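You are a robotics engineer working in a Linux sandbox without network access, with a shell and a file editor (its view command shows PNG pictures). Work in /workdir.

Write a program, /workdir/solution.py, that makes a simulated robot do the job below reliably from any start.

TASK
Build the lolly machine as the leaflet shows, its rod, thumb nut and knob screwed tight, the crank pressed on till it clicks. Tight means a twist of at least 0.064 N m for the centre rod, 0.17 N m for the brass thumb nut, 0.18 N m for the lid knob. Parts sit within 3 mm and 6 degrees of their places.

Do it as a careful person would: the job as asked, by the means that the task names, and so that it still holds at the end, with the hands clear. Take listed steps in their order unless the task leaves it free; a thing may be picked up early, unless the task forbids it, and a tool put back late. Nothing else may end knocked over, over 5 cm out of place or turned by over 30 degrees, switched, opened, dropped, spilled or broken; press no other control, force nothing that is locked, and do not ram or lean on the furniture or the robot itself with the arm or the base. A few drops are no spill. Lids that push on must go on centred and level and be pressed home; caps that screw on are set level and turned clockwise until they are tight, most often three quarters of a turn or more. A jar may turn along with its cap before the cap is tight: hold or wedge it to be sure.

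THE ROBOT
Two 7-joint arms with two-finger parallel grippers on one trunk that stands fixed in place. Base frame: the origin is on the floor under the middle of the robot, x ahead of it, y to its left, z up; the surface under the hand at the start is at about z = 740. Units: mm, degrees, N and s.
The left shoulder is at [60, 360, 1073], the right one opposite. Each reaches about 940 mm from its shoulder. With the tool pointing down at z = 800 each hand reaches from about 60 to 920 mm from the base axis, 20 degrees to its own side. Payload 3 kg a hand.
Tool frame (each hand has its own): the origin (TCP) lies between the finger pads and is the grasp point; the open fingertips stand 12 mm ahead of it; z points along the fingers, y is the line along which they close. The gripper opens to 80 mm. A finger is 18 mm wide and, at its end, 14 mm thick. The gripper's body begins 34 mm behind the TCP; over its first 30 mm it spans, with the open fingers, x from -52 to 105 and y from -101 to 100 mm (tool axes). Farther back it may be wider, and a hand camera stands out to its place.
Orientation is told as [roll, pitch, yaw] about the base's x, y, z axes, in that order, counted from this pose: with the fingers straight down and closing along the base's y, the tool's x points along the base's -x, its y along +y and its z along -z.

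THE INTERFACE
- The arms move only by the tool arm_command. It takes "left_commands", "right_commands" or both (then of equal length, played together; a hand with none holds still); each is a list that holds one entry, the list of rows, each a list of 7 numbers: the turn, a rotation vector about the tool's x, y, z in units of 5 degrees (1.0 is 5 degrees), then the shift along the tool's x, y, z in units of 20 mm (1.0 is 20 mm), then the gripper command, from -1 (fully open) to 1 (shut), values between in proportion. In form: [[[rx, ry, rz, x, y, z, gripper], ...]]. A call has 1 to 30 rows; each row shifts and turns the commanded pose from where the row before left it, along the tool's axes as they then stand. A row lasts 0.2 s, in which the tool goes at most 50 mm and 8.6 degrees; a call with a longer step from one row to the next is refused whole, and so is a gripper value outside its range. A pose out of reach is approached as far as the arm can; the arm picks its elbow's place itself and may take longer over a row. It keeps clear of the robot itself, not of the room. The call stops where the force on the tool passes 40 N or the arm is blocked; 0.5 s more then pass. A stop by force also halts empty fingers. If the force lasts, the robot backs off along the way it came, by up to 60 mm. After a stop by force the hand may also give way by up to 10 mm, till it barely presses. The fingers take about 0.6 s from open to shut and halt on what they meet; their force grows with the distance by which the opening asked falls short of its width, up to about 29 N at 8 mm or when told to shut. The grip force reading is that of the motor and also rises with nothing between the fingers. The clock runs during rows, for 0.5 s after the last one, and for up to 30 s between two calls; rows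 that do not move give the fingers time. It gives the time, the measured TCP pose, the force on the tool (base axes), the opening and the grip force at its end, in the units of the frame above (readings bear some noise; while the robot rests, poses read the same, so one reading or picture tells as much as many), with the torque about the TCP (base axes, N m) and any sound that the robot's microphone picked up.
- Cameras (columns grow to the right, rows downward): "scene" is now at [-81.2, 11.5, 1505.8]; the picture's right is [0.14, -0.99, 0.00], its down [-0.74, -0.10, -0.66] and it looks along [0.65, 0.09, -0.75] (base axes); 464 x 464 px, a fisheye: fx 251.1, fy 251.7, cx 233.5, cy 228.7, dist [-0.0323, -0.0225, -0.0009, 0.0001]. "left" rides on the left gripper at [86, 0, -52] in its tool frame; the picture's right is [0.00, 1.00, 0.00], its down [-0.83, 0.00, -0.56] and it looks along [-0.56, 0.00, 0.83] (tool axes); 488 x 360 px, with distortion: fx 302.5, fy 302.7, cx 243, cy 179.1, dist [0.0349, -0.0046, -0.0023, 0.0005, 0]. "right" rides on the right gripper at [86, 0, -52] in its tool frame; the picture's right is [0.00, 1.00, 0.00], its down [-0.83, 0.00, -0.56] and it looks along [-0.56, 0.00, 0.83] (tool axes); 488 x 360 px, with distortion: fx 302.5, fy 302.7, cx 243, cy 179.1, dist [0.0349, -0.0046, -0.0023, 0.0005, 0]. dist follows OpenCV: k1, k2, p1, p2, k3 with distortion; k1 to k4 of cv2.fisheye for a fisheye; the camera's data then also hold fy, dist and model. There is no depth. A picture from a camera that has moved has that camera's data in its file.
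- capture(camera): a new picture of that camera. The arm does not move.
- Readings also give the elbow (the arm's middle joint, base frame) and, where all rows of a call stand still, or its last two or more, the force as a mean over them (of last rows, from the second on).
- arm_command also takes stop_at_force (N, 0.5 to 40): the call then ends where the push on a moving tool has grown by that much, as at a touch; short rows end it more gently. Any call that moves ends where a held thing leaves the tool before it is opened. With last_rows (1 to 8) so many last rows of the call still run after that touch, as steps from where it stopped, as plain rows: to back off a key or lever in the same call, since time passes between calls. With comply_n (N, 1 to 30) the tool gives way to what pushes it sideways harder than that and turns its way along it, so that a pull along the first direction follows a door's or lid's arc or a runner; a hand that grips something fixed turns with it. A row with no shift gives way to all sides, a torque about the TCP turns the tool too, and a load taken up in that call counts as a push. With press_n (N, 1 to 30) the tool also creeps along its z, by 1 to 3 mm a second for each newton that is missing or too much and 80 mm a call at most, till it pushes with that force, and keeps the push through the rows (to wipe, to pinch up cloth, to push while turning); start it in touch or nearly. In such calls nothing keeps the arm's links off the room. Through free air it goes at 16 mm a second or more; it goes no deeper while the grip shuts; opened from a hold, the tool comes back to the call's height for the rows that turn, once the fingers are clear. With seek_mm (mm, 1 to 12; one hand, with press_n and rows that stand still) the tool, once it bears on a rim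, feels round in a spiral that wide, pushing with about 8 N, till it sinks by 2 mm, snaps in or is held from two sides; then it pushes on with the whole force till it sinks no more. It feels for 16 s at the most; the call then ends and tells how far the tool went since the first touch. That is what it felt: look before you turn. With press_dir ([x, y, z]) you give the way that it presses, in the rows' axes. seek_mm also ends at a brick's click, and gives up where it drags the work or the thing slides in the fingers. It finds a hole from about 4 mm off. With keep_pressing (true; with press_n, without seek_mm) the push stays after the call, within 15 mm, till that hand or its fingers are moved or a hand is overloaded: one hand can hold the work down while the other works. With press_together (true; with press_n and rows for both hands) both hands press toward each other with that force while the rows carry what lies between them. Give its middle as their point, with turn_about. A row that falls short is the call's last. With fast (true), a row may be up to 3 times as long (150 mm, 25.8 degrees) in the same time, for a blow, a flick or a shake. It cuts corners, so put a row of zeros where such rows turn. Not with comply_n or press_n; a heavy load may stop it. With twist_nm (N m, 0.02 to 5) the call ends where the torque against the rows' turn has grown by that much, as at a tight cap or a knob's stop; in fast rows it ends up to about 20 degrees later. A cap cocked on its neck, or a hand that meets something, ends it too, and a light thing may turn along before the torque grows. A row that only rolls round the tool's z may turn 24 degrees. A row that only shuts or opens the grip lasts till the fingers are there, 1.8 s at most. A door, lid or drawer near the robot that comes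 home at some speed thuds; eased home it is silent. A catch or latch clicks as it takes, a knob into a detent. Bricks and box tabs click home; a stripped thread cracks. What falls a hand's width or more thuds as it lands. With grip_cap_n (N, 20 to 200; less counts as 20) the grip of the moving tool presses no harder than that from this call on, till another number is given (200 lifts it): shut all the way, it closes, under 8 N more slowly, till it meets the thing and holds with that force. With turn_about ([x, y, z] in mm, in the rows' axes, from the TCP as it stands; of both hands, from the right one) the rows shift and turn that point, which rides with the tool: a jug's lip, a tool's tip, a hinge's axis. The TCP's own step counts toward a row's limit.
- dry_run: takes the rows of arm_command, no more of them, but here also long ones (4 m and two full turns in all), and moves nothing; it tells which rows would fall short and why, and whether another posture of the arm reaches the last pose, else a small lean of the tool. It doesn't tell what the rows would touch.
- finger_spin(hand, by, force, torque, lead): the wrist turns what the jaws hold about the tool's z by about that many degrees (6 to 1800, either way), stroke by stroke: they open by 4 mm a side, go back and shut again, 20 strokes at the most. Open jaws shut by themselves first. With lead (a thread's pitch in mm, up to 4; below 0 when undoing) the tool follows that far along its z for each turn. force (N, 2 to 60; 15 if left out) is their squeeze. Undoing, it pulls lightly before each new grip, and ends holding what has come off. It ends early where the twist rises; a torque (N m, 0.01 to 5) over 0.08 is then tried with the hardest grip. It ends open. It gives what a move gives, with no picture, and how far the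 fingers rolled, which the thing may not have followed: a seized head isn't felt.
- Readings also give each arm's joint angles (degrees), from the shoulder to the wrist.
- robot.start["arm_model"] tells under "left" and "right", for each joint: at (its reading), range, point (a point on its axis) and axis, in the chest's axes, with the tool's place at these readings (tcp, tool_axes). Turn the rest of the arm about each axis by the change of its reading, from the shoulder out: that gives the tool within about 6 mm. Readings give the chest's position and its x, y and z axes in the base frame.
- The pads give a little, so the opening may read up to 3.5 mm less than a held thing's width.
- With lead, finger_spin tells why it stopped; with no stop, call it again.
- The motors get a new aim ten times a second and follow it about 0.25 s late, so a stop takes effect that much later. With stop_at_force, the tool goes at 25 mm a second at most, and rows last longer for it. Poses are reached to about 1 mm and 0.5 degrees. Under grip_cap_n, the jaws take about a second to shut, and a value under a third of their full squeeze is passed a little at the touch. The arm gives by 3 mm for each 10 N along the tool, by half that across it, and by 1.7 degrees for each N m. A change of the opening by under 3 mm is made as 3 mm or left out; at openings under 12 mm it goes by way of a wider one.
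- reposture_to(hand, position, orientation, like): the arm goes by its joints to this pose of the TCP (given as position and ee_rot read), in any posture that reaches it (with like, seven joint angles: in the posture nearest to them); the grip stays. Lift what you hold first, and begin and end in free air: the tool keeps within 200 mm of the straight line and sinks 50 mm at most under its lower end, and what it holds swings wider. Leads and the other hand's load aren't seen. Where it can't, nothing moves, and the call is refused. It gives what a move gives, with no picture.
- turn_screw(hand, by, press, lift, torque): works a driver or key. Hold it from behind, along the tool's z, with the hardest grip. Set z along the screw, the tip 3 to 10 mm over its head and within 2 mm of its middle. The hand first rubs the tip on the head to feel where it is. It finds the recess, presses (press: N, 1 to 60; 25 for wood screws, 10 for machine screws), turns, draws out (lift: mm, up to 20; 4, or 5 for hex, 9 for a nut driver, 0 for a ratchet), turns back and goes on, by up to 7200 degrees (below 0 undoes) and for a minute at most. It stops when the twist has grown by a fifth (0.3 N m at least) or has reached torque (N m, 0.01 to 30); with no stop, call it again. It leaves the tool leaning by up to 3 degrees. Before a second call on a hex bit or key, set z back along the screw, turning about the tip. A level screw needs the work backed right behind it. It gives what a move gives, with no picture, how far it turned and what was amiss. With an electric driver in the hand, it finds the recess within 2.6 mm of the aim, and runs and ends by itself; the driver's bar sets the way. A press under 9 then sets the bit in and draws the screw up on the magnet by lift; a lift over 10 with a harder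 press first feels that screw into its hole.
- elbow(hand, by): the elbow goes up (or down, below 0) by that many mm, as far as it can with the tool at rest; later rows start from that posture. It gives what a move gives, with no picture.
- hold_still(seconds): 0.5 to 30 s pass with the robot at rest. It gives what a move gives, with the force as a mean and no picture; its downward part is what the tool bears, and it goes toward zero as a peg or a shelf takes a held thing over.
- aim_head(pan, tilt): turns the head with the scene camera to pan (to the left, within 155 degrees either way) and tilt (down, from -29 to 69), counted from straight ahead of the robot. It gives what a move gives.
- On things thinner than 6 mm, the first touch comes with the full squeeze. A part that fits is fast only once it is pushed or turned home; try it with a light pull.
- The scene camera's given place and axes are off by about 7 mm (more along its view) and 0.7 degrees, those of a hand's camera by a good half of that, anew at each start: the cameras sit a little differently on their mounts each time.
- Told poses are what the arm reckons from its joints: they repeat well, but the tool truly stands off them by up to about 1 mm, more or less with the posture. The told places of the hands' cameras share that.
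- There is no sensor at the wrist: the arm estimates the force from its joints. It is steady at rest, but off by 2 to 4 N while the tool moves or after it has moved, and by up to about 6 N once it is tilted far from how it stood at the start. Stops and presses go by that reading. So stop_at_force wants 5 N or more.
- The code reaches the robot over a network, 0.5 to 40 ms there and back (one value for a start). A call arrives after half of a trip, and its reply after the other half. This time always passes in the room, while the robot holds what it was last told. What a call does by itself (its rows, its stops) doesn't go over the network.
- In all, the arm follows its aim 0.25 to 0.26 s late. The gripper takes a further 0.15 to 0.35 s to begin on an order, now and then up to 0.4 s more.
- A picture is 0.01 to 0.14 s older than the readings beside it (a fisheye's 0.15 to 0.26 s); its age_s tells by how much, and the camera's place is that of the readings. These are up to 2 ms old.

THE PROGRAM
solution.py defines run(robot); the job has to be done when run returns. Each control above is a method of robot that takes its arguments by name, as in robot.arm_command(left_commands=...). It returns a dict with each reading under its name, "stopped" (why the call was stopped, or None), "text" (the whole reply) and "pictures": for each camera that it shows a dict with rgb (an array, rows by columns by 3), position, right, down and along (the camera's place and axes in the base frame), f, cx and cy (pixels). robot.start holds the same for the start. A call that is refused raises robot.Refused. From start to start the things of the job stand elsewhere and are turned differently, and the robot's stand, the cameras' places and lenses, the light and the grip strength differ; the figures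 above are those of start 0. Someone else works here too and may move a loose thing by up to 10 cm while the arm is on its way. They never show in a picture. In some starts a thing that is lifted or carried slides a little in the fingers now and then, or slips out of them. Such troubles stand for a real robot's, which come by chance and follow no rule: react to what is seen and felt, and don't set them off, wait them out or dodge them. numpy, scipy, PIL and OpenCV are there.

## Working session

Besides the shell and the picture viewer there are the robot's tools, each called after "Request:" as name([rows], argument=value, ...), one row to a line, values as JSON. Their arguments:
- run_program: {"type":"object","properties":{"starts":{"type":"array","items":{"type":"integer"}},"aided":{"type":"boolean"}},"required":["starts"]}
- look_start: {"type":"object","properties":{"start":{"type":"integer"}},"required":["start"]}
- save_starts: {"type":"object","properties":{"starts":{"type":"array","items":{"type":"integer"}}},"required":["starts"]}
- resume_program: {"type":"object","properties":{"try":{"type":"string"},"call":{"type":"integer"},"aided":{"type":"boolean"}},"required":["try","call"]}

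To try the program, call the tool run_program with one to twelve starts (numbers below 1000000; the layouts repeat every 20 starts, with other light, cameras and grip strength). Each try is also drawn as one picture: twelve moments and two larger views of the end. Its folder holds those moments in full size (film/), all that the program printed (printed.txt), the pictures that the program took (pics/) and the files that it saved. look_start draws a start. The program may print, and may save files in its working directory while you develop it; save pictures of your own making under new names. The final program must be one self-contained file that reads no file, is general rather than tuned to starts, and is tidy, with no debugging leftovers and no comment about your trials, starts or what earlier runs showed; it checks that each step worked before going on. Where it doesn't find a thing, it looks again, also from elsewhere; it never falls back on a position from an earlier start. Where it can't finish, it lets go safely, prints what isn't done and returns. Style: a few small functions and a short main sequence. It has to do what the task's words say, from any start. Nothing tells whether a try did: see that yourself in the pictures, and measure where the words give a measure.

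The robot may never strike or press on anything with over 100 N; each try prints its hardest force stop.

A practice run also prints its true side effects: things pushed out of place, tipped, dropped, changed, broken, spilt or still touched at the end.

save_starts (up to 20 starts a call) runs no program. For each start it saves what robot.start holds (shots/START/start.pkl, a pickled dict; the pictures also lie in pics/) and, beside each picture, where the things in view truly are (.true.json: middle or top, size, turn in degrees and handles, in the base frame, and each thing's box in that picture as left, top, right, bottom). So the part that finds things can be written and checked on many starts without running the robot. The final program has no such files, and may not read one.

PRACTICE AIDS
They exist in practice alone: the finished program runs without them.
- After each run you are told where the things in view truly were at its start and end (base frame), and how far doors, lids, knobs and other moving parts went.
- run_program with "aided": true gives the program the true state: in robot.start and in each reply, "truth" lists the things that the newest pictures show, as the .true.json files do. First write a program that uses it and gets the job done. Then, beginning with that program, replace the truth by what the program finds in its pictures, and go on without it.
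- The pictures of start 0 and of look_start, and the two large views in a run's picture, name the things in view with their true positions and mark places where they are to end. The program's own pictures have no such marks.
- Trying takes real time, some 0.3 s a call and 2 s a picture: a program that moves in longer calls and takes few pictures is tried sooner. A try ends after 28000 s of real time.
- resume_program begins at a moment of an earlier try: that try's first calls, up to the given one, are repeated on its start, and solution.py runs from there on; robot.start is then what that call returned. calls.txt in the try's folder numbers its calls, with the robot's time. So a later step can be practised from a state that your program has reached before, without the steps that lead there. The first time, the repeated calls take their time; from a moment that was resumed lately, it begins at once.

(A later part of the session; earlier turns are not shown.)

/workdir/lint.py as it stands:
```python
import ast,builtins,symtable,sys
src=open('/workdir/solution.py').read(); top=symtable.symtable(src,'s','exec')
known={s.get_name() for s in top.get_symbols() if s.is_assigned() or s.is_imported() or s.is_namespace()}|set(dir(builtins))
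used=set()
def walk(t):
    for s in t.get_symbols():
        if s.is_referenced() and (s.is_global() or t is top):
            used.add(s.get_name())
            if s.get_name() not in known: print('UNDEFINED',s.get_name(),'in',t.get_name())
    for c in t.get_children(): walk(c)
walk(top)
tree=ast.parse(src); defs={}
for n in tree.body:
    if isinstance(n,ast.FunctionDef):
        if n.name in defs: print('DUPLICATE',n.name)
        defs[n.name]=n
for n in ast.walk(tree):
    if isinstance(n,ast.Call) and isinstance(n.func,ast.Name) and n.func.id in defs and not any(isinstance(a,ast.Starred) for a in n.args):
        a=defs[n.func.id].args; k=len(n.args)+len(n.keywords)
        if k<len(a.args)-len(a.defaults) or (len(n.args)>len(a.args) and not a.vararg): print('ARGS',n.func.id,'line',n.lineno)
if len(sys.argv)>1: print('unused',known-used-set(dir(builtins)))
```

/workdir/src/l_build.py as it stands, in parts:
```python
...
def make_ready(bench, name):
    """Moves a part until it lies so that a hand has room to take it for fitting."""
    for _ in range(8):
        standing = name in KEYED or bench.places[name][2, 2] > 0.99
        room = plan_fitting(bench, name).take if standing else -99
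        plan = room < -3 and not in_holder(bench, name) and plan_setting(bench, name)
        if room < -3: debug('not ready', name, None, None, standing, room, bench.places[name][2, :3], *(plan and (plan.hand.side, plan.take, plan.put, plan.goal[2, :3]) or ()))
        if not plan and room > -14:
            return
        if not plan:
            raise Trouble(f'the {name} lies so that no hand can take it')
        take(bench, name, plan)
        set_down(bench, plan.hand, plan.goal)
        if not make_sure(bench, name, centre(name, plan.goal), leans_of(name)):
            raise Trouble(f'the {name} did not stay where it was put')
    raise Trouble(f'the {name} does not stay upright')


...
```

Request:
run_program(starts=[128,129,130,131,132,133,134,135,137,141], aided=true)

```text
start 128: the program ran to its end; ended at 1960 s after 1149 calls; force stops 0; side effects: none; picture: runs/042_start128/film.png
truly, at the start (base frame, mm): lolly machine body middle [519.0, 20.0, 798.0], turned 60.0 degrees; catch dish middle [681.0, 11.0, 749.0], turned 19.0 degrees; chute plate middle [524.0, 426.0, 752.0], turned 125.0 degrees; coin mechanism middle [492.0, 238.0, 771.0], turned -91.0 degrees; feed bowl middle [611.0, 382.0, 757.0], turned -34.0 degrees; portion rotor middle [706.0, 338.0, 750.0], turned -85.0 degrees; rotor guard middle [699.0, 176.0, 749.0], turned 142.0 degrees; globe seat middle [815.0, -227.0, 748.0], turned -173.0 degrees; clear globe middle [604.0, -370.0, 790.0], turned 108.0 degrees; globe top plate middle [615.0, -158.0, 749.0], turned 131.0 degrees; domed lid middle [788.0, -121.0, 756.0], turned 48.0 degrees; crank handle middle [729.0, 96.0, 748.0], turned -49.0 degrees; centre rod middle [498.0, 153.0, 838.0],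 turned -91.0 degrees; brass thumb nut middle [602.0, 147.0, 747.0], turned -65.0 degrees; timber parts holder middle [501.0, 248.0, 757.0], turned -91.0 degrees; lolly machine leaflet middle [918.0, 199.0, 873.0], turned -98.0 degrees
truly, at the end (base frame, mm): clear globe middle [624.0, -325.0, 790.0], turned -127.0 degrees; globe top plate middle [615.0, -158.0, 749.0], turned 131.0 degrees; domed lid middle [788.0, -121.0, 756.0], turned 48.0 degrees; lid knob middle [526.0, -225.0, 751.0], turned -157.0 degrees

start 129: the program ran to its end; ended at 1232 s after 864 calls; force stops 0; side effects: lolly chute on the floor; picture: runs/042_start129/film.png
truly, at the start (base frame, mm): lolly machine body middle [572.0, -66.0, 798.0], turned -170.0 degrees; catch dish middle [338.0, 343.0, 749.0], turned -113.0 degrees; chute plate middle [465.0, 126.0, 752.0], turned 94.0 degrees; coin mechanism middle [406.0, 293.0, 771.0], turned -92.0 degrees; feed bowl middle [671.0, 369.0, 757.0], turned 134.0 degrees; portion rotor middle [662.0, 223.0, 750.0], turned -48.0 degrees; rotor guard middle [543.0, 403.0, 749.0], turned -176.0 degrees; globe seat middle [666.0, -277.0, 748.0], turned 48.0 degrees; clear globe middle [490.0, -427.0, 790.0], turned 123.0 degrees; globe top plate middle [564.0, -229.0, 749.0], turned -70.0 degrees; domed lid middle [646.0, 101.0, 756.0], turned 3.0 degrees; crank handle middle [415.0, 41.0, 748.0], turned 137.0 degrees; centre rod middle [412.0, 207.0, 838.0], turned -92.0 degrees; lid knob middle [573.0, 129.0, 751.0], turned 11.0 degrees; timber parts holder middle [415.0, 302.0, 757.0], turned -92.0 degrees; lolly machine leaflet middle [910.0, 248.0, 873.0], turned -84.0 degrees
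truly, at the end (base frame, mm): feed bowl middle [671.0, 369.0, 757.0], turned 134.0 degrees; portion rotor middle [662.0, 223.0, 750.0], turned -48.0 degrees; rotor guard middle [543.0, 403.0, 749.0], turned -176.0 degrees; clear globe middle [490.0, -427.0, 790.0], turned 123.0 degrees; globe top plate middle [547.0, 275.0, 768.0], turned -148.0 degrees; timber parts holder middle [415.0, 302.0, 757.0], turned -92.0 degrees

start 130: the program ran to its end; ended at 2510 s after 1551 calls; force stops 0; side effects: none; picture: runs/042_start130/film.png
truly, at the start (base frame, mm): lolly machine body middle [811.0, 85.0, 798.0], turned 84.0 degrees; catch dish middle [444.0, 173.0, 749.0], turned -175.0 degrees; chute plate middle [638.0, 326.0, 752.0], turned -82.0 degrees; coin mechanism middle [409.0, 381.0, 771.0], turned -103.0 degrees; feed bowl middle [556.0, 163.0, 757.0], turned -90.0 degrees; portion rotor middle [448.0, 19.0, 750.0], turned 118.0 degrees; rotor guard middle [626.0, 54.0, 749.0], turned -148.0 degrees; globe seat middle [834.0, -76.0, 748.0], turned 23.0 degrees; clear globe middle [684.0, -270.0, 790.0], turned 107.0 degrees; globe top plate middle [411.0, -76.0, 749.0], turned 95.0 degrees; domed lid middle [672.0, -103.0, 756.0], turned 150.0 degrees; crank handle middle [655.0, 393.0, 748.0], turned -62.0 degrees; centre rod middle [398.0, 296.0, 838.0], turned -103.0 degrees; brass thumb nut middle [556.0, -52.0, 747.0], turned 97.0 degrees; lid knob middle [494.0, -192.0, 751.0], turned 130.0 degrees; timber parts holder middle [420.0, 389.0, 757.0], turned -103.0 degrees
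truly, at the end (base frame, mm): lolly machine body middle [668.0, 187.0, 798.0], turned -154.0 degrees; globe top plate middle [411.0, -76.0, 749.0], turned 95.0 degrees; brass thumb nut middle [582.0, -8.0, 747.0], turned 108.0 degrees; timber parts holder middle [419.0, 389.0, 757.0], turned -103.0 degrees

start 131: the program ran to its end; ended at 1778 s after 1077 calls; force stops 1, the hardest at 40 N; side effects: none; picture: runs/042_start131/film.png
truly, at the start (base frame, mm): lolly machine body middle [698.0, 364.0, 798.0], turned 151.0 degrees; catch dish middle [498.0, 113.0, 749.0], turned -43.0 degrees; chute plate middle [568.0, 297.0, 752.0], turned -98.0 degrees; coin mechanism middle [488.0, 294.0, 771.0], turned -95.0 degrees; feed bowl middle [700.0, 134.0, 757.0], turned 13.0 degrees; portion rotor middle [758.0, -109.0, 750.0], turned -163.0 degrees; rotor guard middle [419.0, 286.0, 749.0], turned -80.0 degrees; globe seat middle [658.0, -71.0, 748.0], turned 112.0 degrees; clear globe middle [814.0, -253.0, 790.0], turned 109.0 degrees; globe top plate middle [548.0, -193.0, 749.0], turned 116.0 degrees; domed lid middle [665.0, -230.0, 756.0], turned -49.0 degrees; centre rod middle [489.0, 208.0, 838.0], turned -95.0 degrees; brass thumb nut middle [679.0, 13.0, 747.0], turned 37.0 degrees; lid knob middle [386.0, -158.0, 751.0], turned 8.0 degrees; timber parts holder middle [497.0, 303.0, 757.0], turned -95.0 degrees
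truly, at the end (base frame, mm): domed lid middle [441.0, 109.0, 756.0], turned 92.0 degrees; crank handle middle [450.0, -2.0, 748.0], turned -90.0 degrees; centre rod middle [488.0, 208.0, 838.0], turned -96.0 degrees; lid knob middle [401.0, -73.0, 751.0], turned 130.0 degrees

start 132: the program ran to its end; ended at 1890 s after 1285 calls; force stops 0; side effects: lolly nut on the floor; picture: runs/042_start132/film.png
truly, at the start (base frame, mm): lolly machine body middle [583.0, 88.0, 798.0], turned -96.0 degrees; catch dish middle [573.0, 252.0, 749.0], turned 5.0 degrees; chute plate middle [436.0, 75.0, 752.0], turned -126.0 degrees; coin mechanism middle [373.0, 276.0, 771.0], turned -90.0 degrees; feed bowl middle [655.0, 264.0, 757.0], turned -23.0 degrees; portion rotor middle [658.0, -47.0, 750.0], turned 62.0 degrees; rotor guard middle [618.0, 397.0, 749.0], turned -72.0 degrees; globe seat middle [597.0, -344.0, 748.0], turned -151.0 degrees; clear globe middle [499.0, -153.0, 790.0], turned 166.0 degrees; globe top plate middle [812.0, -188.0, 749.0], turned -63.0 degrees; domed lid middle [785.0, -33.0, 756.0], turned 110.0 degrees; crank handle middle [658.0, 187.0, 748.0], turned -3.0 degrees; centre rod middle [380.0, 191.0, 838.0], turned -90.0 degrees; lid knob middle [478.0, -19.0, 751.0], turned 59.0 degrees; timber parts holder middle [381.0, 286.0, 757.0], turned -90.0 degrees
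truly, at the end (base frame, mm): lid knob middle [450.0, -126.0, 751.0], turned 23.0 degrees

start 133: the program ran to its end; ended at 1794 s after 1142 calls; force stops 0; side effects: none; picture: runs/042_start133/film.png
truly, at the start (base frame, mm): lolly machine body middle [547.0, 132.0, 798.0], turned -2.0 degrees; catch dish middle [423.0, -106.0, 749.0], turned 97.0 degrees; chute plate middle [386.0, 418.0, 752.0], turned 96.0 degrees; coin mechanism middle [402.0, 232.0, 771.0], turned -80.0 degrees; feed bowl middle [557.0, 410.0, 757.0], turned 148.0 degrees; portion rotor middle [691.0, 154.0, 750.0], turned -88.0 degrees; rotor guard middle [663.0, 434.0, 749.0], turned 179.0 degrees; globe seat middle [382.0, 36.0, 748.0], turned -148.0 degrees; clear globe middle [670.0, -297.0, 790.0], turned -75.0 degrees; globe top plate middle [571.0, -127.0, 749.0], turned -151.0 degrees; domed lid middle [712.0, 4.0, 756.0], turned -106.0 degrees; crank handle middle [655.0, 291.0, 748.0], turned -13.0 degrees; centre rod middle [425.0, 150.0, 838.0], turned -80.0 degrees; brass thumb nut middle [576.0, -47.0, 747.0], turned 74.0 degrees; lid knob middle [675.0, -107.0, 751.0], turned 176.0 degrees; timber parts holder middle [409.0, 243.0, 757.0], turned -80.0 degrees
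truly, at the end (base frame, mm): clear globe middle [670.0, -297.0, 790.0], turned -75.0 degrees; lid knob middle [573.0, -175.0, 751.0], turned 171.0 degrees

start 134: the program ran to its end; ended at 2435 s after 1543 calls; force stops 2, the hardest at 40 N; side effects: none; picture: runs/042_start134/film.png
truly, at the start (base frame, mm): lolly machine body middle [515.0, -107.0, 798.0], turned 117.0 degrees; catch dish middle [578.0, 174.0, 749.0], turned 173.0 degrees; chute plate middle [568.0, 95.0, 752.0], turned -52.0 degrees; coin mechanism middle [393.0, 186.0, 771.0], turned -101.0 degrees; feed bowl middle [682.0, 269.0, 757.0], turned 153.0 degrees; portion rotor middle [700.0, 3.0, 750.0], turned -26.0 degrees; rotor guard middle [510.0, 309.0, 749.0], turned -130.0 degrees; globe seat middle [357.0, -435.0, 748.0], turned 49.0 degrees; clear globe middle [658.0, -480.0, 790.0], turned -166.0 degrees; globe top plate middle [477.0, -397.0, 749.0], turned 128.0 degrees; domed lid middle [626.0, -298.0, 756.0], turned 77.0 degrees; centre rod middle [385.0, 101.0, 838.0], turned -101.0 degrees; brass thumb nut middle [681.0, -67.0, 747.0], turned -37.0 degrees; lid knob middle [367.0, -69.0, 751.0], turned -105.0 degrees; timber parts holder middle [403.0, 194.0, 757.0], turned -101.0 degrees
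truly, at the end (base frame, mm): lolly machine body middle [551.0, -69.0, 798.0], turned -46.0 degrees; feed bowl middle [571.0, -50.0, 861.0], turned 120.0 degrees; portion rotor middle [571.0, -50.0, 859.0], turned 59.0 degrees; rotor guard middle [571.0, -50.0, 877.0], turned 58.0 degrees; globe seat middle [571.0, -50.0, 881.0], turned -174.0 degrees; clear globe middle [571.0, -49.0, 932.0], turned -122.0 degrees; domed lid middle [571.0, -49.0, 996.0], turned 106.0 degrees; centre rod middle [571.0, -50.0, 937.0], turned 119.0 degrees; lid knob middle [571.0, -50.0, 1023.0], turned 163.0 degrees

start 135: the program ran to its end; ended at 1886 s after 1056 calls; force stops 0; side effects: none; picture: runs/042_start135/film.png
truly, at the start (base frame, mm): lolly machine body middle [511.0, -135.0, 798.0], turned -86.0 degrees; catch dish middle [674.0, -48.0, 749.0], turned 155.0 degrees; chute plate middle [614.0, 80.0, 752.0], turned 12.0 degrees; coin mechanism middle [420.0, 197.0, 771.0], turned -104.0 degrees; feed bowl middle [705.0, 187.0, 757.0], turned 54.0 degrees; portion rotor middle [754.0, -158.0, 750.0], turned 61.0 degrees; rotor guard middle [553.0, 187.0, 749.0], turned -123.0 degrees; globe seat middle [384.0, 20.0, 748.0], turned -30.0 degrees; clear globe middle [498.0, -477.0, 790.0], turned 99.0 degrees; globe top plate middle [327.0, -444.0, 749.0], turned 149.0 degrees; domed lid middle [544.0, -350.0, 756.0], turned -30.0 degrees; crank handle middle [585.0, 19.0, 748.0], turned 50.0 degrees; centre rod middle [407.0, 113.0, 838.0], turned -104.0 degrees; lid knob middle [543.0, -255.0, 751.0], turned 34.0 degrees; timber parts holder middle [431.0, 205.0, 757.0], turned -104.0 degrees; lolly machine leaflet middle [905.0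, 133.0, 873.0], turned -105.0 degrees
truly, at the end (base frame, mm): lolly machine body middle [517.0, -135.0, 798.0], turned -86.0 degrees; catch dish middle [459.0, -139.0, 757.0], turned 151.0 degrees; chute plate middle [483.0, -137.0, 780.0], turned -86.0 degrees; coin mechanism middle [481.0, -137.0, 817.0], turned -86.0 degrees; crank handle middle [466.0, -138.0, 811.0], turned -86.0 degrees; brass thumb nut middle [544.0, -133.0, 1000.0], turned 175.0 degrees; lid knob middle [544.0, -133.0, 1023.0], turned -43.0 degrees

start 137: the program ran to its end; ended at 2726 s after 1648 calls; force stops 0; side effects: lolly knob on the floor; picture: runs/042_start137/film.png
truly, at the start (base frame, mm): lolly machine body middle [668.0, 20.0, 798.0], turned -161.0 degrees; catch dish middle [404.0, 51.0, 749.0], turned -12.0 degrees; chute plate middle [569.0, 368.0, 752.0], turned -74.0 degrees; coin mechanism middle [452.0, 303.0, 771.0], turned -93.0 degrees; feed bowl middle [581.0, 459.0, 757.0], turned 92.0 degrees; portion rotor middle [539.0, 212.0, 750.0], turned 95.0 degrees; rotor guard middle [740.0, 202.0, 749.0], turned 87.0 degrees; globe seat middle [796.0, -163.0, 748.0], turned 165.0 degrees; clear globe middle [660.0, -364.0, 790.0], turned -95.0 degrees; globe top plate middle [354.0, -171.0, 749.0], turned 33.0 degrees; domed lid middle [457.0, -227.0, 756.0], turned 24.0 degrees; centre rod middle [455.0, 218.0, 838.0], turned -93.0 degrees; lid knob middle [531.0, -7.0, 751.0], turned -26.0 degrees; timber parts holder middle [461.0, 313.0, 757.0], turned -93.0 degrees
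truly, at the end (base frame, mm): timber parts holder middle [460.0, 313.0, 757.0], turned -93.0 degrees

start 141: the program ran to its end; ended at 2128 s after 1244 calls; force stops 0; side effects: none; picture: runs/042_start141/film.png
truly, at the start (base frame, mm): lolly machine body middle [601.0, -7.0, 798.0], turned -88.0 degrees; catch dish middle [432.0, 166.0, 749.0], turned -12.0 degrees; chute plate middle [513.0, 469.0, 752.0], turned -124.0 degrees; coin mechanism middle [496.0, 248.0, 771.0], turned -90.0 degrees; feed bowl middle [680.0, 503.0, 757.0], turned -4.0 degrees; portion rotor middle [640.0, 181.0, 750.0], turned -3.0 degrees; rotor guard middle [732.0, 221.0, 749.0], turned -27.0 degrees; globe seat middle [645.0, -444.0, 748.0], turned 151.0 degrees; clear globe middle [492.0, -156.0, 790.0], turned -135.0 degrees; globe top plate middle [820.0, -109.0, 749.0], turned 73.0 degrees; domed lid middle [743.0, 20.0, 756.0], turned -93.0 degrees; crank handle middle [432.0, 391.0, 748.0], turned -43.0 degrees; centre rod middle [504.0, 163.0, 838.0], turned -90.0 degrees; brass thumb nut middle [620.0, -285.0, 747.0], turned -82.0 degrees; lid knob middle [667.0, -132.0, 751.0], turned 133.0 degrees; timber parts holder middle [504.0, 258.0, 757.0], turned -90.0 degrees
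truly, at the end (base frame, mm): lolly machine body middle [631.0, 37.0, 798.0], turned -17.0 degrees; catch dish middle [614.0, -20.0, 757.0], turned 68.0 degrees; coin mechanism middle [621.0, 3.0, 817.0], turned -17.0 degrees; feed bowl middle [640.0, 64.0, 861.0], turned 113.0 degrees; portion rotor middle [639.0, 63.0, 859.0], turned 146.0 degrees; rotor guard middle [640.0, 64.0, 877.0], turned 73.0 degrees; globe seat middle [639.0, 64.0, 881.0], turned 174.0 degrees; clear globe middle [640.0, 64.0, 932.0], turned -124.0 degrees; domed lid middle [639.0, 64.0, 996.0], turned 115.0 degrees; crank handle middle [617.0, -11.0, 811.0], turned -17.0 degrees; centre rod middle [639.0, 63.0, 937.0], turned 90.0 degrees; lid knob middle [639.0, 63.0, 1023.0], turned -103.0 degrees
```

```bash
cd /workdir; ./ev 042 "DROP" 118 | sed -e 's/not ready/nr/' -e 's/False -99//' -e 's/ > arm_command//' | head -150
```

```text
== 042_start128
217 DROP chute [560.76 310.76 62.71]
218 NOW chute [548, 320, 754] 158 42
252 nr chute True -10 [-0. 0.66 0.75] left -10 37.41 [-0. 0.66 0.75]
263 TROUBLE something is in the way of the chute
302 nr chute True -10 [-0. 0.66 0.75] left -10 35.16 [-0. 0.66 0.75]
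352 nr chute True -10 [0. 0.66 0.75] left -10 33.23 [0. 0.89 0.45]
364 NOW chute [548, 320, 754] 158 41
402 nr chute True -10 [-0. 0.66 0.75] left -10 35.04 [0. 0.97 0.26]
414 RESULT FAILED chute dev limit
436 DROP coin [502.81 237.14 118.51]
437 NOW coin [430, 237, 751] -114 140
495 nr coin True -99 [-0.63 0.78 0. ] left -5.01 38.15 [-0.63 0.78 0. ]
535 nr coin True -99 [-0.65 0.76 -0.02] left -0.83 9.88 [-0.71 -0.71 -0.02]
575 nr coin True -99 [-0. -1. -0.] left 16.2 27.44 [-0. -0.05 1. ]
644 DROP globe [ 621.29 -134.78 51.46]
645 NOW globe [771, -22, 789] 31 101
669 nr globe  [-0.24 0.94 0.23]
669 TROUBLE the globe lies so that no hand can take it
670 NOW globe [756, -26, 789] 37 103
695 nr globe  [0.01 0.97 0.24] right 27.8 59.03 [0. 0. 1.]
735 nr nut True -19.73 [0. 0. 1.] left 10.99 24.74 [0. 0. 1.]
755 TROUBLE the nut slipped out of the fingers [564.57 355.48 803.03]
756 NOW nut [577, 308, 747] -38 0
801 DROP nut [594.69 263.71 73.56]
802 NOW nut [591, 253, 747] -5 0
824 nr nut True -4.09 [0. 0. 1.] left 5.58 29.2 [0. 0. 1.]
889 DROP knob [ 517.83 -117.59 74.33]
890 NOW knob [531, -88, 761] 27 85
1018 TROUBLE the knob is nowhere to be seen
1063 nr knob  [0.02 1. 0.09] right -3.27 11.09 [0.02 1. 0.09]
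1107 nr knob  [ 0. 1. -0.] left 13.46 41.1 [0. 0. 1.]
== 042_start129
49 TROUBLE the body is not where it was
50 NOW body [511, -86, 798] -174 0
168 DROP chute [524.6 -27.09 151.65]
169 NOW chute [331, -251, 25] 41 122
239 TROUBLE the chute is nowhere to be seen
240 NOW chute [370, -285, 12] -33 16
455 RESULT FAILED chute dev limit
485 DROP seat [ 655.02 -255.43 40. ]
486 NOW seat [659, -248, 748] 65 0
529 DROP plate [ 582.07 -183.29 147.53]
530 NOW plate [622, -191, 748] -52 180
554 nr plate  [ 0. 0. -1.] right 11.65 20.25 [0. 1. 0.05]
596 nr plate  [ 0. 0. -1.] left 11.65 20.51 [0. 1. 0.05]
637 nr plate  [ 0.03 1. -0. ] left 14.13 30.05 [0. 0. 1.]
654 TROUBLE the fingers missed the plate
655 NOW plate [547, 275, 768] -148 90
728 TROUBLE the plate is nowhere to be seen
856 RESULT FAILED plate dev limit
== 042_start130
170 DROP chute [654.33 302.98 85.08]
171 NOW chute [615, 331, 752] -19 167
193 nr chute True -99 [-0. 0.21 -0.98] left 13.39 29.56 [-0. 0.98 -0.17]
234 nr chute True -99 [ 0. 1. -0.] right 9.86 39.82 [0. 0.28 0.96]
347 DROP coin [568.4 323.32 38.39]
348 NOW coin [575, 383, 751] -84 140
406 nr coin True -99 [ 0.66 0.75 -0.01] left 10.14 29.05 [ 0.71 -0.71 -0.01]
450 nr coin True -99 [ 0. -1. -0.] left 25.31 25.91 [ 0.01 -0.05 1. ]
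491 nr coin True -99 [-0. 0.79 -0.61] left 30.18 17.4 [0. 0.75 0.66]
587 TROUBLE the coin is not fast in its place
588 NOW coin [651, 221, 817] -152 92
677 DROP rod [510.94 276.25 36.06]
678 NOW rod [489, 175, 746] -13 90
736 nr rod  [ 0. 1. -0.] right 12.6 22.61 [0. 0. 1.]
744 TROUBLE the rod is not where it was
826 nr rod  [ 0. 1. -0.] left 4.66 54.88 [0. 0. 1.]
1030 DROP rotor [502.71 65.62 51.85]
1031 NOW rotor [513, 67, 750] 66 0
1197 DROP globe [703.85 45.2 184.49]
1198 NOW globe [506, 25, 790] 23 116
1228 nr globe  [-0.12 0.96 0.24] left 37.36 62.25 [0. 0. 1.]
1236 TROUBLE the globe is not where it was
1237 NOW globe [450, 12, 789] 78 103
1257 nr globe  [-0.26 0.94 0.22] left 42.45 60.87 [0. 0. 1.]
1275 TROUBLE the globe slipped out of the fingers [498.28 139.59 811.79]
1276 NOW globe [457, 17, 789] 56 103
1296 nr globe  [-0.25 0.94 0.22] left 39.84 60.92 [0. 0. 1.]
1373 TROUBLE the globe is not fast in its place
1374 NOW globe [682, 162, 932] -109 180
1497 TROUBLE the globe is nowhere to be seen
1498 RESULT FAILED globe dev limit
1523 DROP nut [585.97 -12.57 34.55]
1524 NOW nut [582, -8, 747] 108 0
== 042_start131
77 TROUBLE the right hand was held up: out of reach
147 nr chute True -20.46 [0. 0.28 0.96]
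147 TROUBLE the chute lies so that no hand can take it
148 NOW chute [568, 297, 752] -98 16
172 nr chute True -20.29 [0. 0.28 0.96]
197 nr chute True -20.91 [0. 0.28 0.96]
222 nr chute True -20.75 [0. 0.28 0.96]
247 nr chute True -21.3 [0. 0.28 0.96]
248 RESULT FAILED chute dev limit
272 DROP coin [507.53 279.43 118.93]
273 NOW coin [527, 207, 773] 96 81
368 TROUBLE the coin is nowhere to be seen
534 nr coin True -99 [-0. -0.14 -0.99] left -10.11 54.72 [-0. -0.14 -0.99]
538 stopped in row 7 (left hand): the force on the tool passed its limit at 40 N (the readings are from 
538 TROUBLE the left hand was held up: stopped in row 7 (left hand): the force on the tool passed its limit at 40 N (t
637 RESULT FAILED coin dev limit
660 DROP crank [516.18 58.3 102.48]
661 NOW crank [485, -6, 751] -25 180
688 nr crank True -99 [0.01 1. 0.05] left 38.4 49.21 [0. 0.24 0.97]
759 DROP nut [656.63 92.79 80.89]
760 NOW nut [660, 139, 747] -8 0
783 nr nut True -14.39 [0. 0. 1.] left 0.63 52.83 [0. 0. 1.]
789 TROUBLE the nut is not where it was
813 nr nut True -14.11 [0. 0. 1.] left 0.57 52.83 [0. 0. 1.]
844 nr nut True -14.25 [0. 0. 1.] left 0.66 52.83 [0. 0. 1.]
874 nr nut True -13.95 [0. 0. 1.] left 0.52 53.89 [0. 0. 1.]
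881 RESULT FAILED nut dev limit
903 DROP lid [657.1 72.53 135.16]
904 NOW lid [661, 87, 759] -67 167
929 nr lid  [ 0. 0. -1.] right 1.73 34.45 [0. 0.84 0.54]
990 DROP knob [481.63 -66.93 36.39]
991 NOW knob [521, -28, 753] 52 49
1032 nr knob  [0. 0.81 0.58] left 39.23 51.91 [0. 0. 1.]
== 042_start132
98 DROP dish [569.39 189.7 44.96]
99 NOW dish [567, 199, 753] -14 16
121 nr dish  [0.18 0.22 0.96] left 9.41 38.06 [0. 0. 1.]
308 nr crank True -21.89 [0. 0.24 0.97] left 12.28 27.42 [0. 0.24 0.97]
915 DROP nut [550.73 32.48 276.36]
916 NOW nut [509, -189, 18] 5 85
984 TROUBLE the nut is nowhere to be seen
985 NOW nut [720, -162, 7] -27 180
1187 RESULT FAILED nut dev limit
1212 DROP knob [557.59 28.26 282.45]
1213 NOW knob [439, -105, 753] 133 86
1236 nr knob  [ 0. 1. -0.] left 45.21 44.42 [0. 0. 1.]
== 042_start133
212 DROP coin [470.17 214.16 114.02]
213 NOW coin [459, 231, 754] -113 139
273 nr coin True -11.59 [-0.14 0.76 0.64] left -10 55.94 [0. 0.75 0.66]
446 DROP rod [491.65 129.73 146.72]
447 NOW rod [471, 173, 746] 169 90
508 nr rod  [ 0. 1. -0.]
508 TROUBLE the rod lies so that no hand can take it
709 nr rod  [-0.07 0.93 -0.36] right 4.07 30.75 [-0.07 0.93 -0.36]
713 TROUBLE the rod is not where it was
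808 RESULT FAILED rod dev limit
837 DROP plate [587.26 -6.57 47.42]
838 NOW plate [588, 10, 749] -149 0
879 DROP nut [582.18 26.95 65.69]
880 NOW nut [585, 69, 747] -55 180
902 nr nut True -10.3 [0. 0. 1.] right 8.84 51.18 [0. 0. 1.]
910 TROUBLE the nut is not where it was
936 nr nut True -10.46 [0. 0. 1.] right 8.82 51.18 [0. 0. 1.]
```

```bash
cd /workdir && for s in 134 135 137 141; do ./ev 042_start$s "DROP" 118 | sed -e 's/not ready/nr/' -e 's/False -99//' -e 's/ > arm_command//'; done; grep -c drift runs/042*/log.txt | tr '\n' ' ' | sed 's/runs.042_start//g'
```

```text
== 042_start134
188 stopped in row 5 (right hand): the force on the tool passed its limit at 40 N (the readings are from
235 stopped in row 4 (right hand): the force on the tool passed its limit at 40 N (the readings are from
355 TROUBLE the dish does not go in
356 NOW dish [504, -112, 763] 112 1
617 DROP rod [502.7 18.15 71.64]
618 NOW rod [539, 205, 746] 87 90
678 nr rod  [-0.19 0.98 -0. ]
678 TROUBLE the rod lies so that no hand can take it
679 NOW rod [545, 323, 746] 88 90
745 nr rod  [-0.27 0.96 0. ]
804 nr rod  [ 0. 1. -0.] left 27.18 53.78 [0. 0. 1.]
994 TROUBLE the guard is not where it was
995 NOW guard [514, 356, 749] -137 0
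1169 nr nut True -58 [0. 0. 1.] right 9.64 45.13 [0. 0. 1.]
1232 DROP nut [ 477.36 -215.14 60.87]
1233 NOW nut [474, -196, 751] 40 90
1254 nr nut  [0. 1. 0.] right 26.67 35.86 [0. 0. 1.]
1417 DROP knob [397.31 -71.45 133.35]
1418 NOW knob [375, -3, 753] -152 86
1438 nr knob  [ 0. 1. -0.] left 1.92 56.43 [0. 0.21 0.98]
1540 DONE
== 042_start135
170 DROP chute [535.16 -63.99 149.84]
171 NOW chute [500, -2, 751] -130 90
193 nr chute True -99 [ 0. -1. 0.] left -0.73 52.43 [ 0. -0.33 0.95]
357 DROP crank [570.5 16.39 89.36]
358 NOW crank [607, -90, 750] 5 90
383 nr crank True -99 [-0.27 0.06 0.96] right 8.65 43.52 [0. 0.24 0.97]
727 DROP globe [ 504.22 -465.41 35.85]
728 NOW globe [502, -458, 790] 98 0
842 DROP nut [ 395.55 -167.96 215.62]
843 NOW nut [384, -142, 747] -158 180
887 TROUBLE the nut slipped out of the fingers [ 384.77 -142.01 828.28]
888 NOW nut [400, -105, 747] 118 0
1053 DONE
== 042_start137
133 DROP chute [632.83 289.78 39.37]
134 NOW chute [586, 275, 752] -32 167
157 nr chute True -99 [ 0. 0.23 -0.97] left 6.57 36.58 [ 0. 0.94 -0.34]
196 nr chute True -99 [ 0. 1. -0.] left 13.84 48.6 [0. 0.28 0.96]
355 TROUBLE the crank slipped out of the fingers [603.92 305.4 785.53]
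356 NOW crank [609, 407, 751] 121 4
379 nr crank True -99 [ 0. -1. 0.] left 32.83 48.37 [ 0. -1. 0.]
420 nr crank True -99 [ 0. -1. 0.] left 19.18 32.62 [0. 0.03 1. ]
547 DROP rod [554.68 139.16 35.22]
548 NOW rod [571, 125, 832] -104 0
743 DROP rotor [602.15 186.12 43.61]
744 NOW rotor [606, 183, 750] 49 0
1001 DROP nut [510.48 -38.6 211.34]
1002 NOW nut [456, 95, 751] 66 90
1024 nr nut  [0. 1. 0.] left 29.74 48.37 [0. 0.21 0.98]
1270 DROP knob [641.84 -1.19 317.69]
1271 NOW knob [-102, -435, 22] 70 136
1363 TROUBLE the knob is nowhere to be seen
1364 NOW knob [-153, -498, 13] 120 48
1642 RESULT FAILED knob dev limit
== 042_start141
75 TROUBLE the body is not where it was
76 NOW body [529, 44, 798] -88 0
242 DROP coin [521.06 232.88 119.2 ]
243 NOW coin [647, 292, 748] 122 143
302 nr coin True -99 [ 0.01 0.79 -0.61] left 20.82 26.81 [0. 0.75 0.66]
907 DROP nut [663.33 -81.59 155.88]
908 NOW nut [653, -87, 747] 41 0
1029 nr lid True -33.2 [0. 0. 1.]
1029 TROUBLE the lid lies so that no hand can take it
1030 NOW lid [743, 20, 756] -93 0
1053 nr lid True -36.55 [0.02 0.02 1. ] right 8.38 56.11 [0. 0. 1.]
1152 DROP knob [ 665.69 -112.75 70.42]
1153 NOW knob [664, -104, 751] 134 0
1241 DONE
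128/log.txt:6 129/log.txt:8 130/log.txt:6 131/log.txt:10 132/log.txt:12 133/log.txt:16 134/log.txt:4 135/log.txt:12 137/log.txt:12 141/log.txt:10 
```

```bash
cd /workdir && ./lr 042_start134 45 200 140 | grep -v -e TOUCH -e closer | sed 's/  */ /g' | head -48
```

```text
[50 70s] search globe d001 1.09
[63 86s] SURVEY OFF leaflet [-2.14 1.34 0.01 0. 0. -0.77]
[63 86s] site [ 490.69 -119.24] 116.86 [560. -60.] -45.0 89.0
[67 120s] measure body d005 [ 0.29 -0.45 0.03 0. 0. 0.15] 0.6 0.6
[71 125s] measure body d006 [-0.09 0. 0.07 0. 0. 0.05] 0.6 0.59
[77 130s] gripped body 5.3 6 [-0.2 1.3 -0.1]
[79 131s] load body d007 [-0.01 0.26 -0.02 0. 0.24 -0.18] 0.59 0.59 5.3 
[84 140s] load body d008 [-0.24 -0.12 -1.1 0.17 -1.96 4.43] 0.33 0.62 5.3 SLID
[86 143s] set down body [ 0.97 1.18 0.18 0.14 -0.3 -0.2 ] [ 1.6 -2.8 -0.7]
[92 150s] machine d009 [ 0.37 0.51 -0.32] 0.68
[92 150s] RESULT ok body
[93 151s] TRUTH body [ 0.49 -26.67 58. ] yaw 0.32 tilt 0 [ 0. 117.] @ 93
[93 151s] plan dish right 17.46 22.02 0
[97 157s] measure dish d010 [1.15 0.26 0. 0. 0. 0. ] 0.62 0.62
[101 161s] measure dish d011 [-0.03 -0.06 -0.01 0. 0. 0. ] 0.58 0.51
[107 167s] gripped dish 39.8 42 [ 1.4 -1.5 -1.9]
[109 168s] load dish d012 [-1.55 -0.08 0.79 -0.13 0.14 -0.05] 0.41 0.65 39.8 SLID
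[114 175s] load dish d013 [ 0.01 -0. 0.04 -0.09 -0.24 -0. ] 0.64 0.63 39.8 
[114 175s] machine d014 [ 0.18 0.25 -0.08] 0.68
[117 179s] fed dish [-0.06 0.26 20.21] [ 1.7 -0.3 -0.8] 0
[120 180s] load dish d015 [-0. -0.11 -0. 0.07 -0.17 0.01] 0.63 0.65 39.8 
[120 180s] machine d016 [-0.17 0.5 0.03] 0.43
[129 188s] fed dish [0.89 0.15 6.5 ] [ 0.9 -0.1 0.5] 0
[132 190s] load dish d017 [-0.02 0.07 0.22 -0.17 -1.85 -0. ] 0.48 0.61 39.8 
[132 190s] machine d018 [ 0.06 0.18 -0.14] 0.46
[140 196s] fed dish [-0.5 -0.61 6.73] [-0.2 -0.1 0.6] 0
[146 201s] fed dish [0.2 0.38 6.63] [ 2.3 -1.4 -0.1] 1
[150 205s] fed dish [ 0.56 -0.53 5.83] [ 1.8 -0.2 -0.4] 2
[154 208s] fed dish [1.06 1.39 6.33] [ 1.5 -0.4 -0.9] 3
[160 213s] fed dish [-1.02 -0.45 6.33] [ 1.6 -0.6 0.6] 4
[166 218s] fed dish [ 0.81 -1.12 5.43] [ 1.5 0.3 -0.5] 5
[169 220s] load dish d019 [ 0.01 -0.03 0.45 -0.1 -6.55 -0.05] 0.22 0.49 39.8 SLID
[169 220s] machine d020 [-0.29 0.07 0.1 ] 0.47
[173 226s] machine d021 [ 0.63 -1.54 0.25] 0.65
[173 226s] load dish d022 [-0.14 -0.02 0.09 0.12 -0.28 0.01] 0.47 0.47 39.8 
[173 226s] load dish d023 [-0.14 -0.02 0.09 0.12 -0.28 0.01] 0.47 0.47 39.8 
[182 233s] fed dish [-0.25 1.56 7.18] [ 0.8 -1.1 -1.8] 6
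[188 238s] > arm_command stopped in row 5 (right hand): the force on the tool passed its limit at 40 N (the readings are from after the s
[188 238s] fed dish [-0.59 -0.64 3.88] [ 2.5 -0.5 0.3] 7
[194 243s] fed dish [1.79 0.54 6.97] [ 2.8 -0.8 0.2] 8
[200 248s] fed dish [-1.1 -0.26 6.57] [ 0.2 -5.1 1.7] 9
```

```bash
cd /workdir && ls && wc -l src/* && cat build.sh final.py && cat dev/m1.py
```

```text
__pycache__
ba0.py
build.sh
dbgs.py
dev
dimfit.py
ed.py
ev
final.py
geo.py
groups.py
layouts.py
lg
lint.py
lr
meas.py
mk.py
off.py
old
pics
runs
scene.py
shots
show.py
solution.py
src
start0
sv.py
tmp
tools.py
   95 src/a_head.py
  120 src/b_shape.py
  112 src/c_parts.py
  173 src/d_view.py
   82 src/e_arm.py
  114 src/f_hand.py
  146 src/g_bench.py
  166 src/h_locate.py
  142 src/i_find.py
  182 src/j_plan.py
   99 src/k_handle.py
  287 src/l_build.py
   23 src/z_main.py
 1741 total
#!/bin/bash
# build.sh dev/eN.py : dev build with harness
cd /workdir; cat src/[a-y]_*.py dev/h.py "$@" > solution.py; python3 -m py_compile solution.py
python3 lint.py
import glob,re,ast
s=''.join(open(f).read() for f in sorted(glob.glob('/workdir/src/[a-z]_*.py')))
s=''.join(l for l in s.splitlines(True) if not re.search(r'\bdebug\(',l))
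ast.parse(s); open('/workdir/solution.py','w').write(s); print(len(s.splitlines()),'lines, longest',max(map(len,s.splitlines())))
def run(robot):
    bench=begin(robot,STATE)
    try:
        if not STATE or 'survey' in STATE: persist(bench,place_body,'body'); tell(bench,'body'); save(bench,'body')
        for name in SEATS:
            if name not in bench.built: persist(bench,install,name); tell(bench,'body',name); save(bench,name)
        for h in bench.hands: bench.park(h)
        say('DONE')
    except Exception as t:
        import traceback
        say('FAILED',t if isinstance(t,(Trouble,Stuck)) else traceback.format_exc()); save(bench,'trouble')
        for h in bench.hands: snap(h)
        bench.hands[0].robot.capture(camera='scene'); tell(bench,[n for n in SEATS if n not in bench.built][0])
    robot.aim_head(pan=120,tilt=-20)
STATE=None
```

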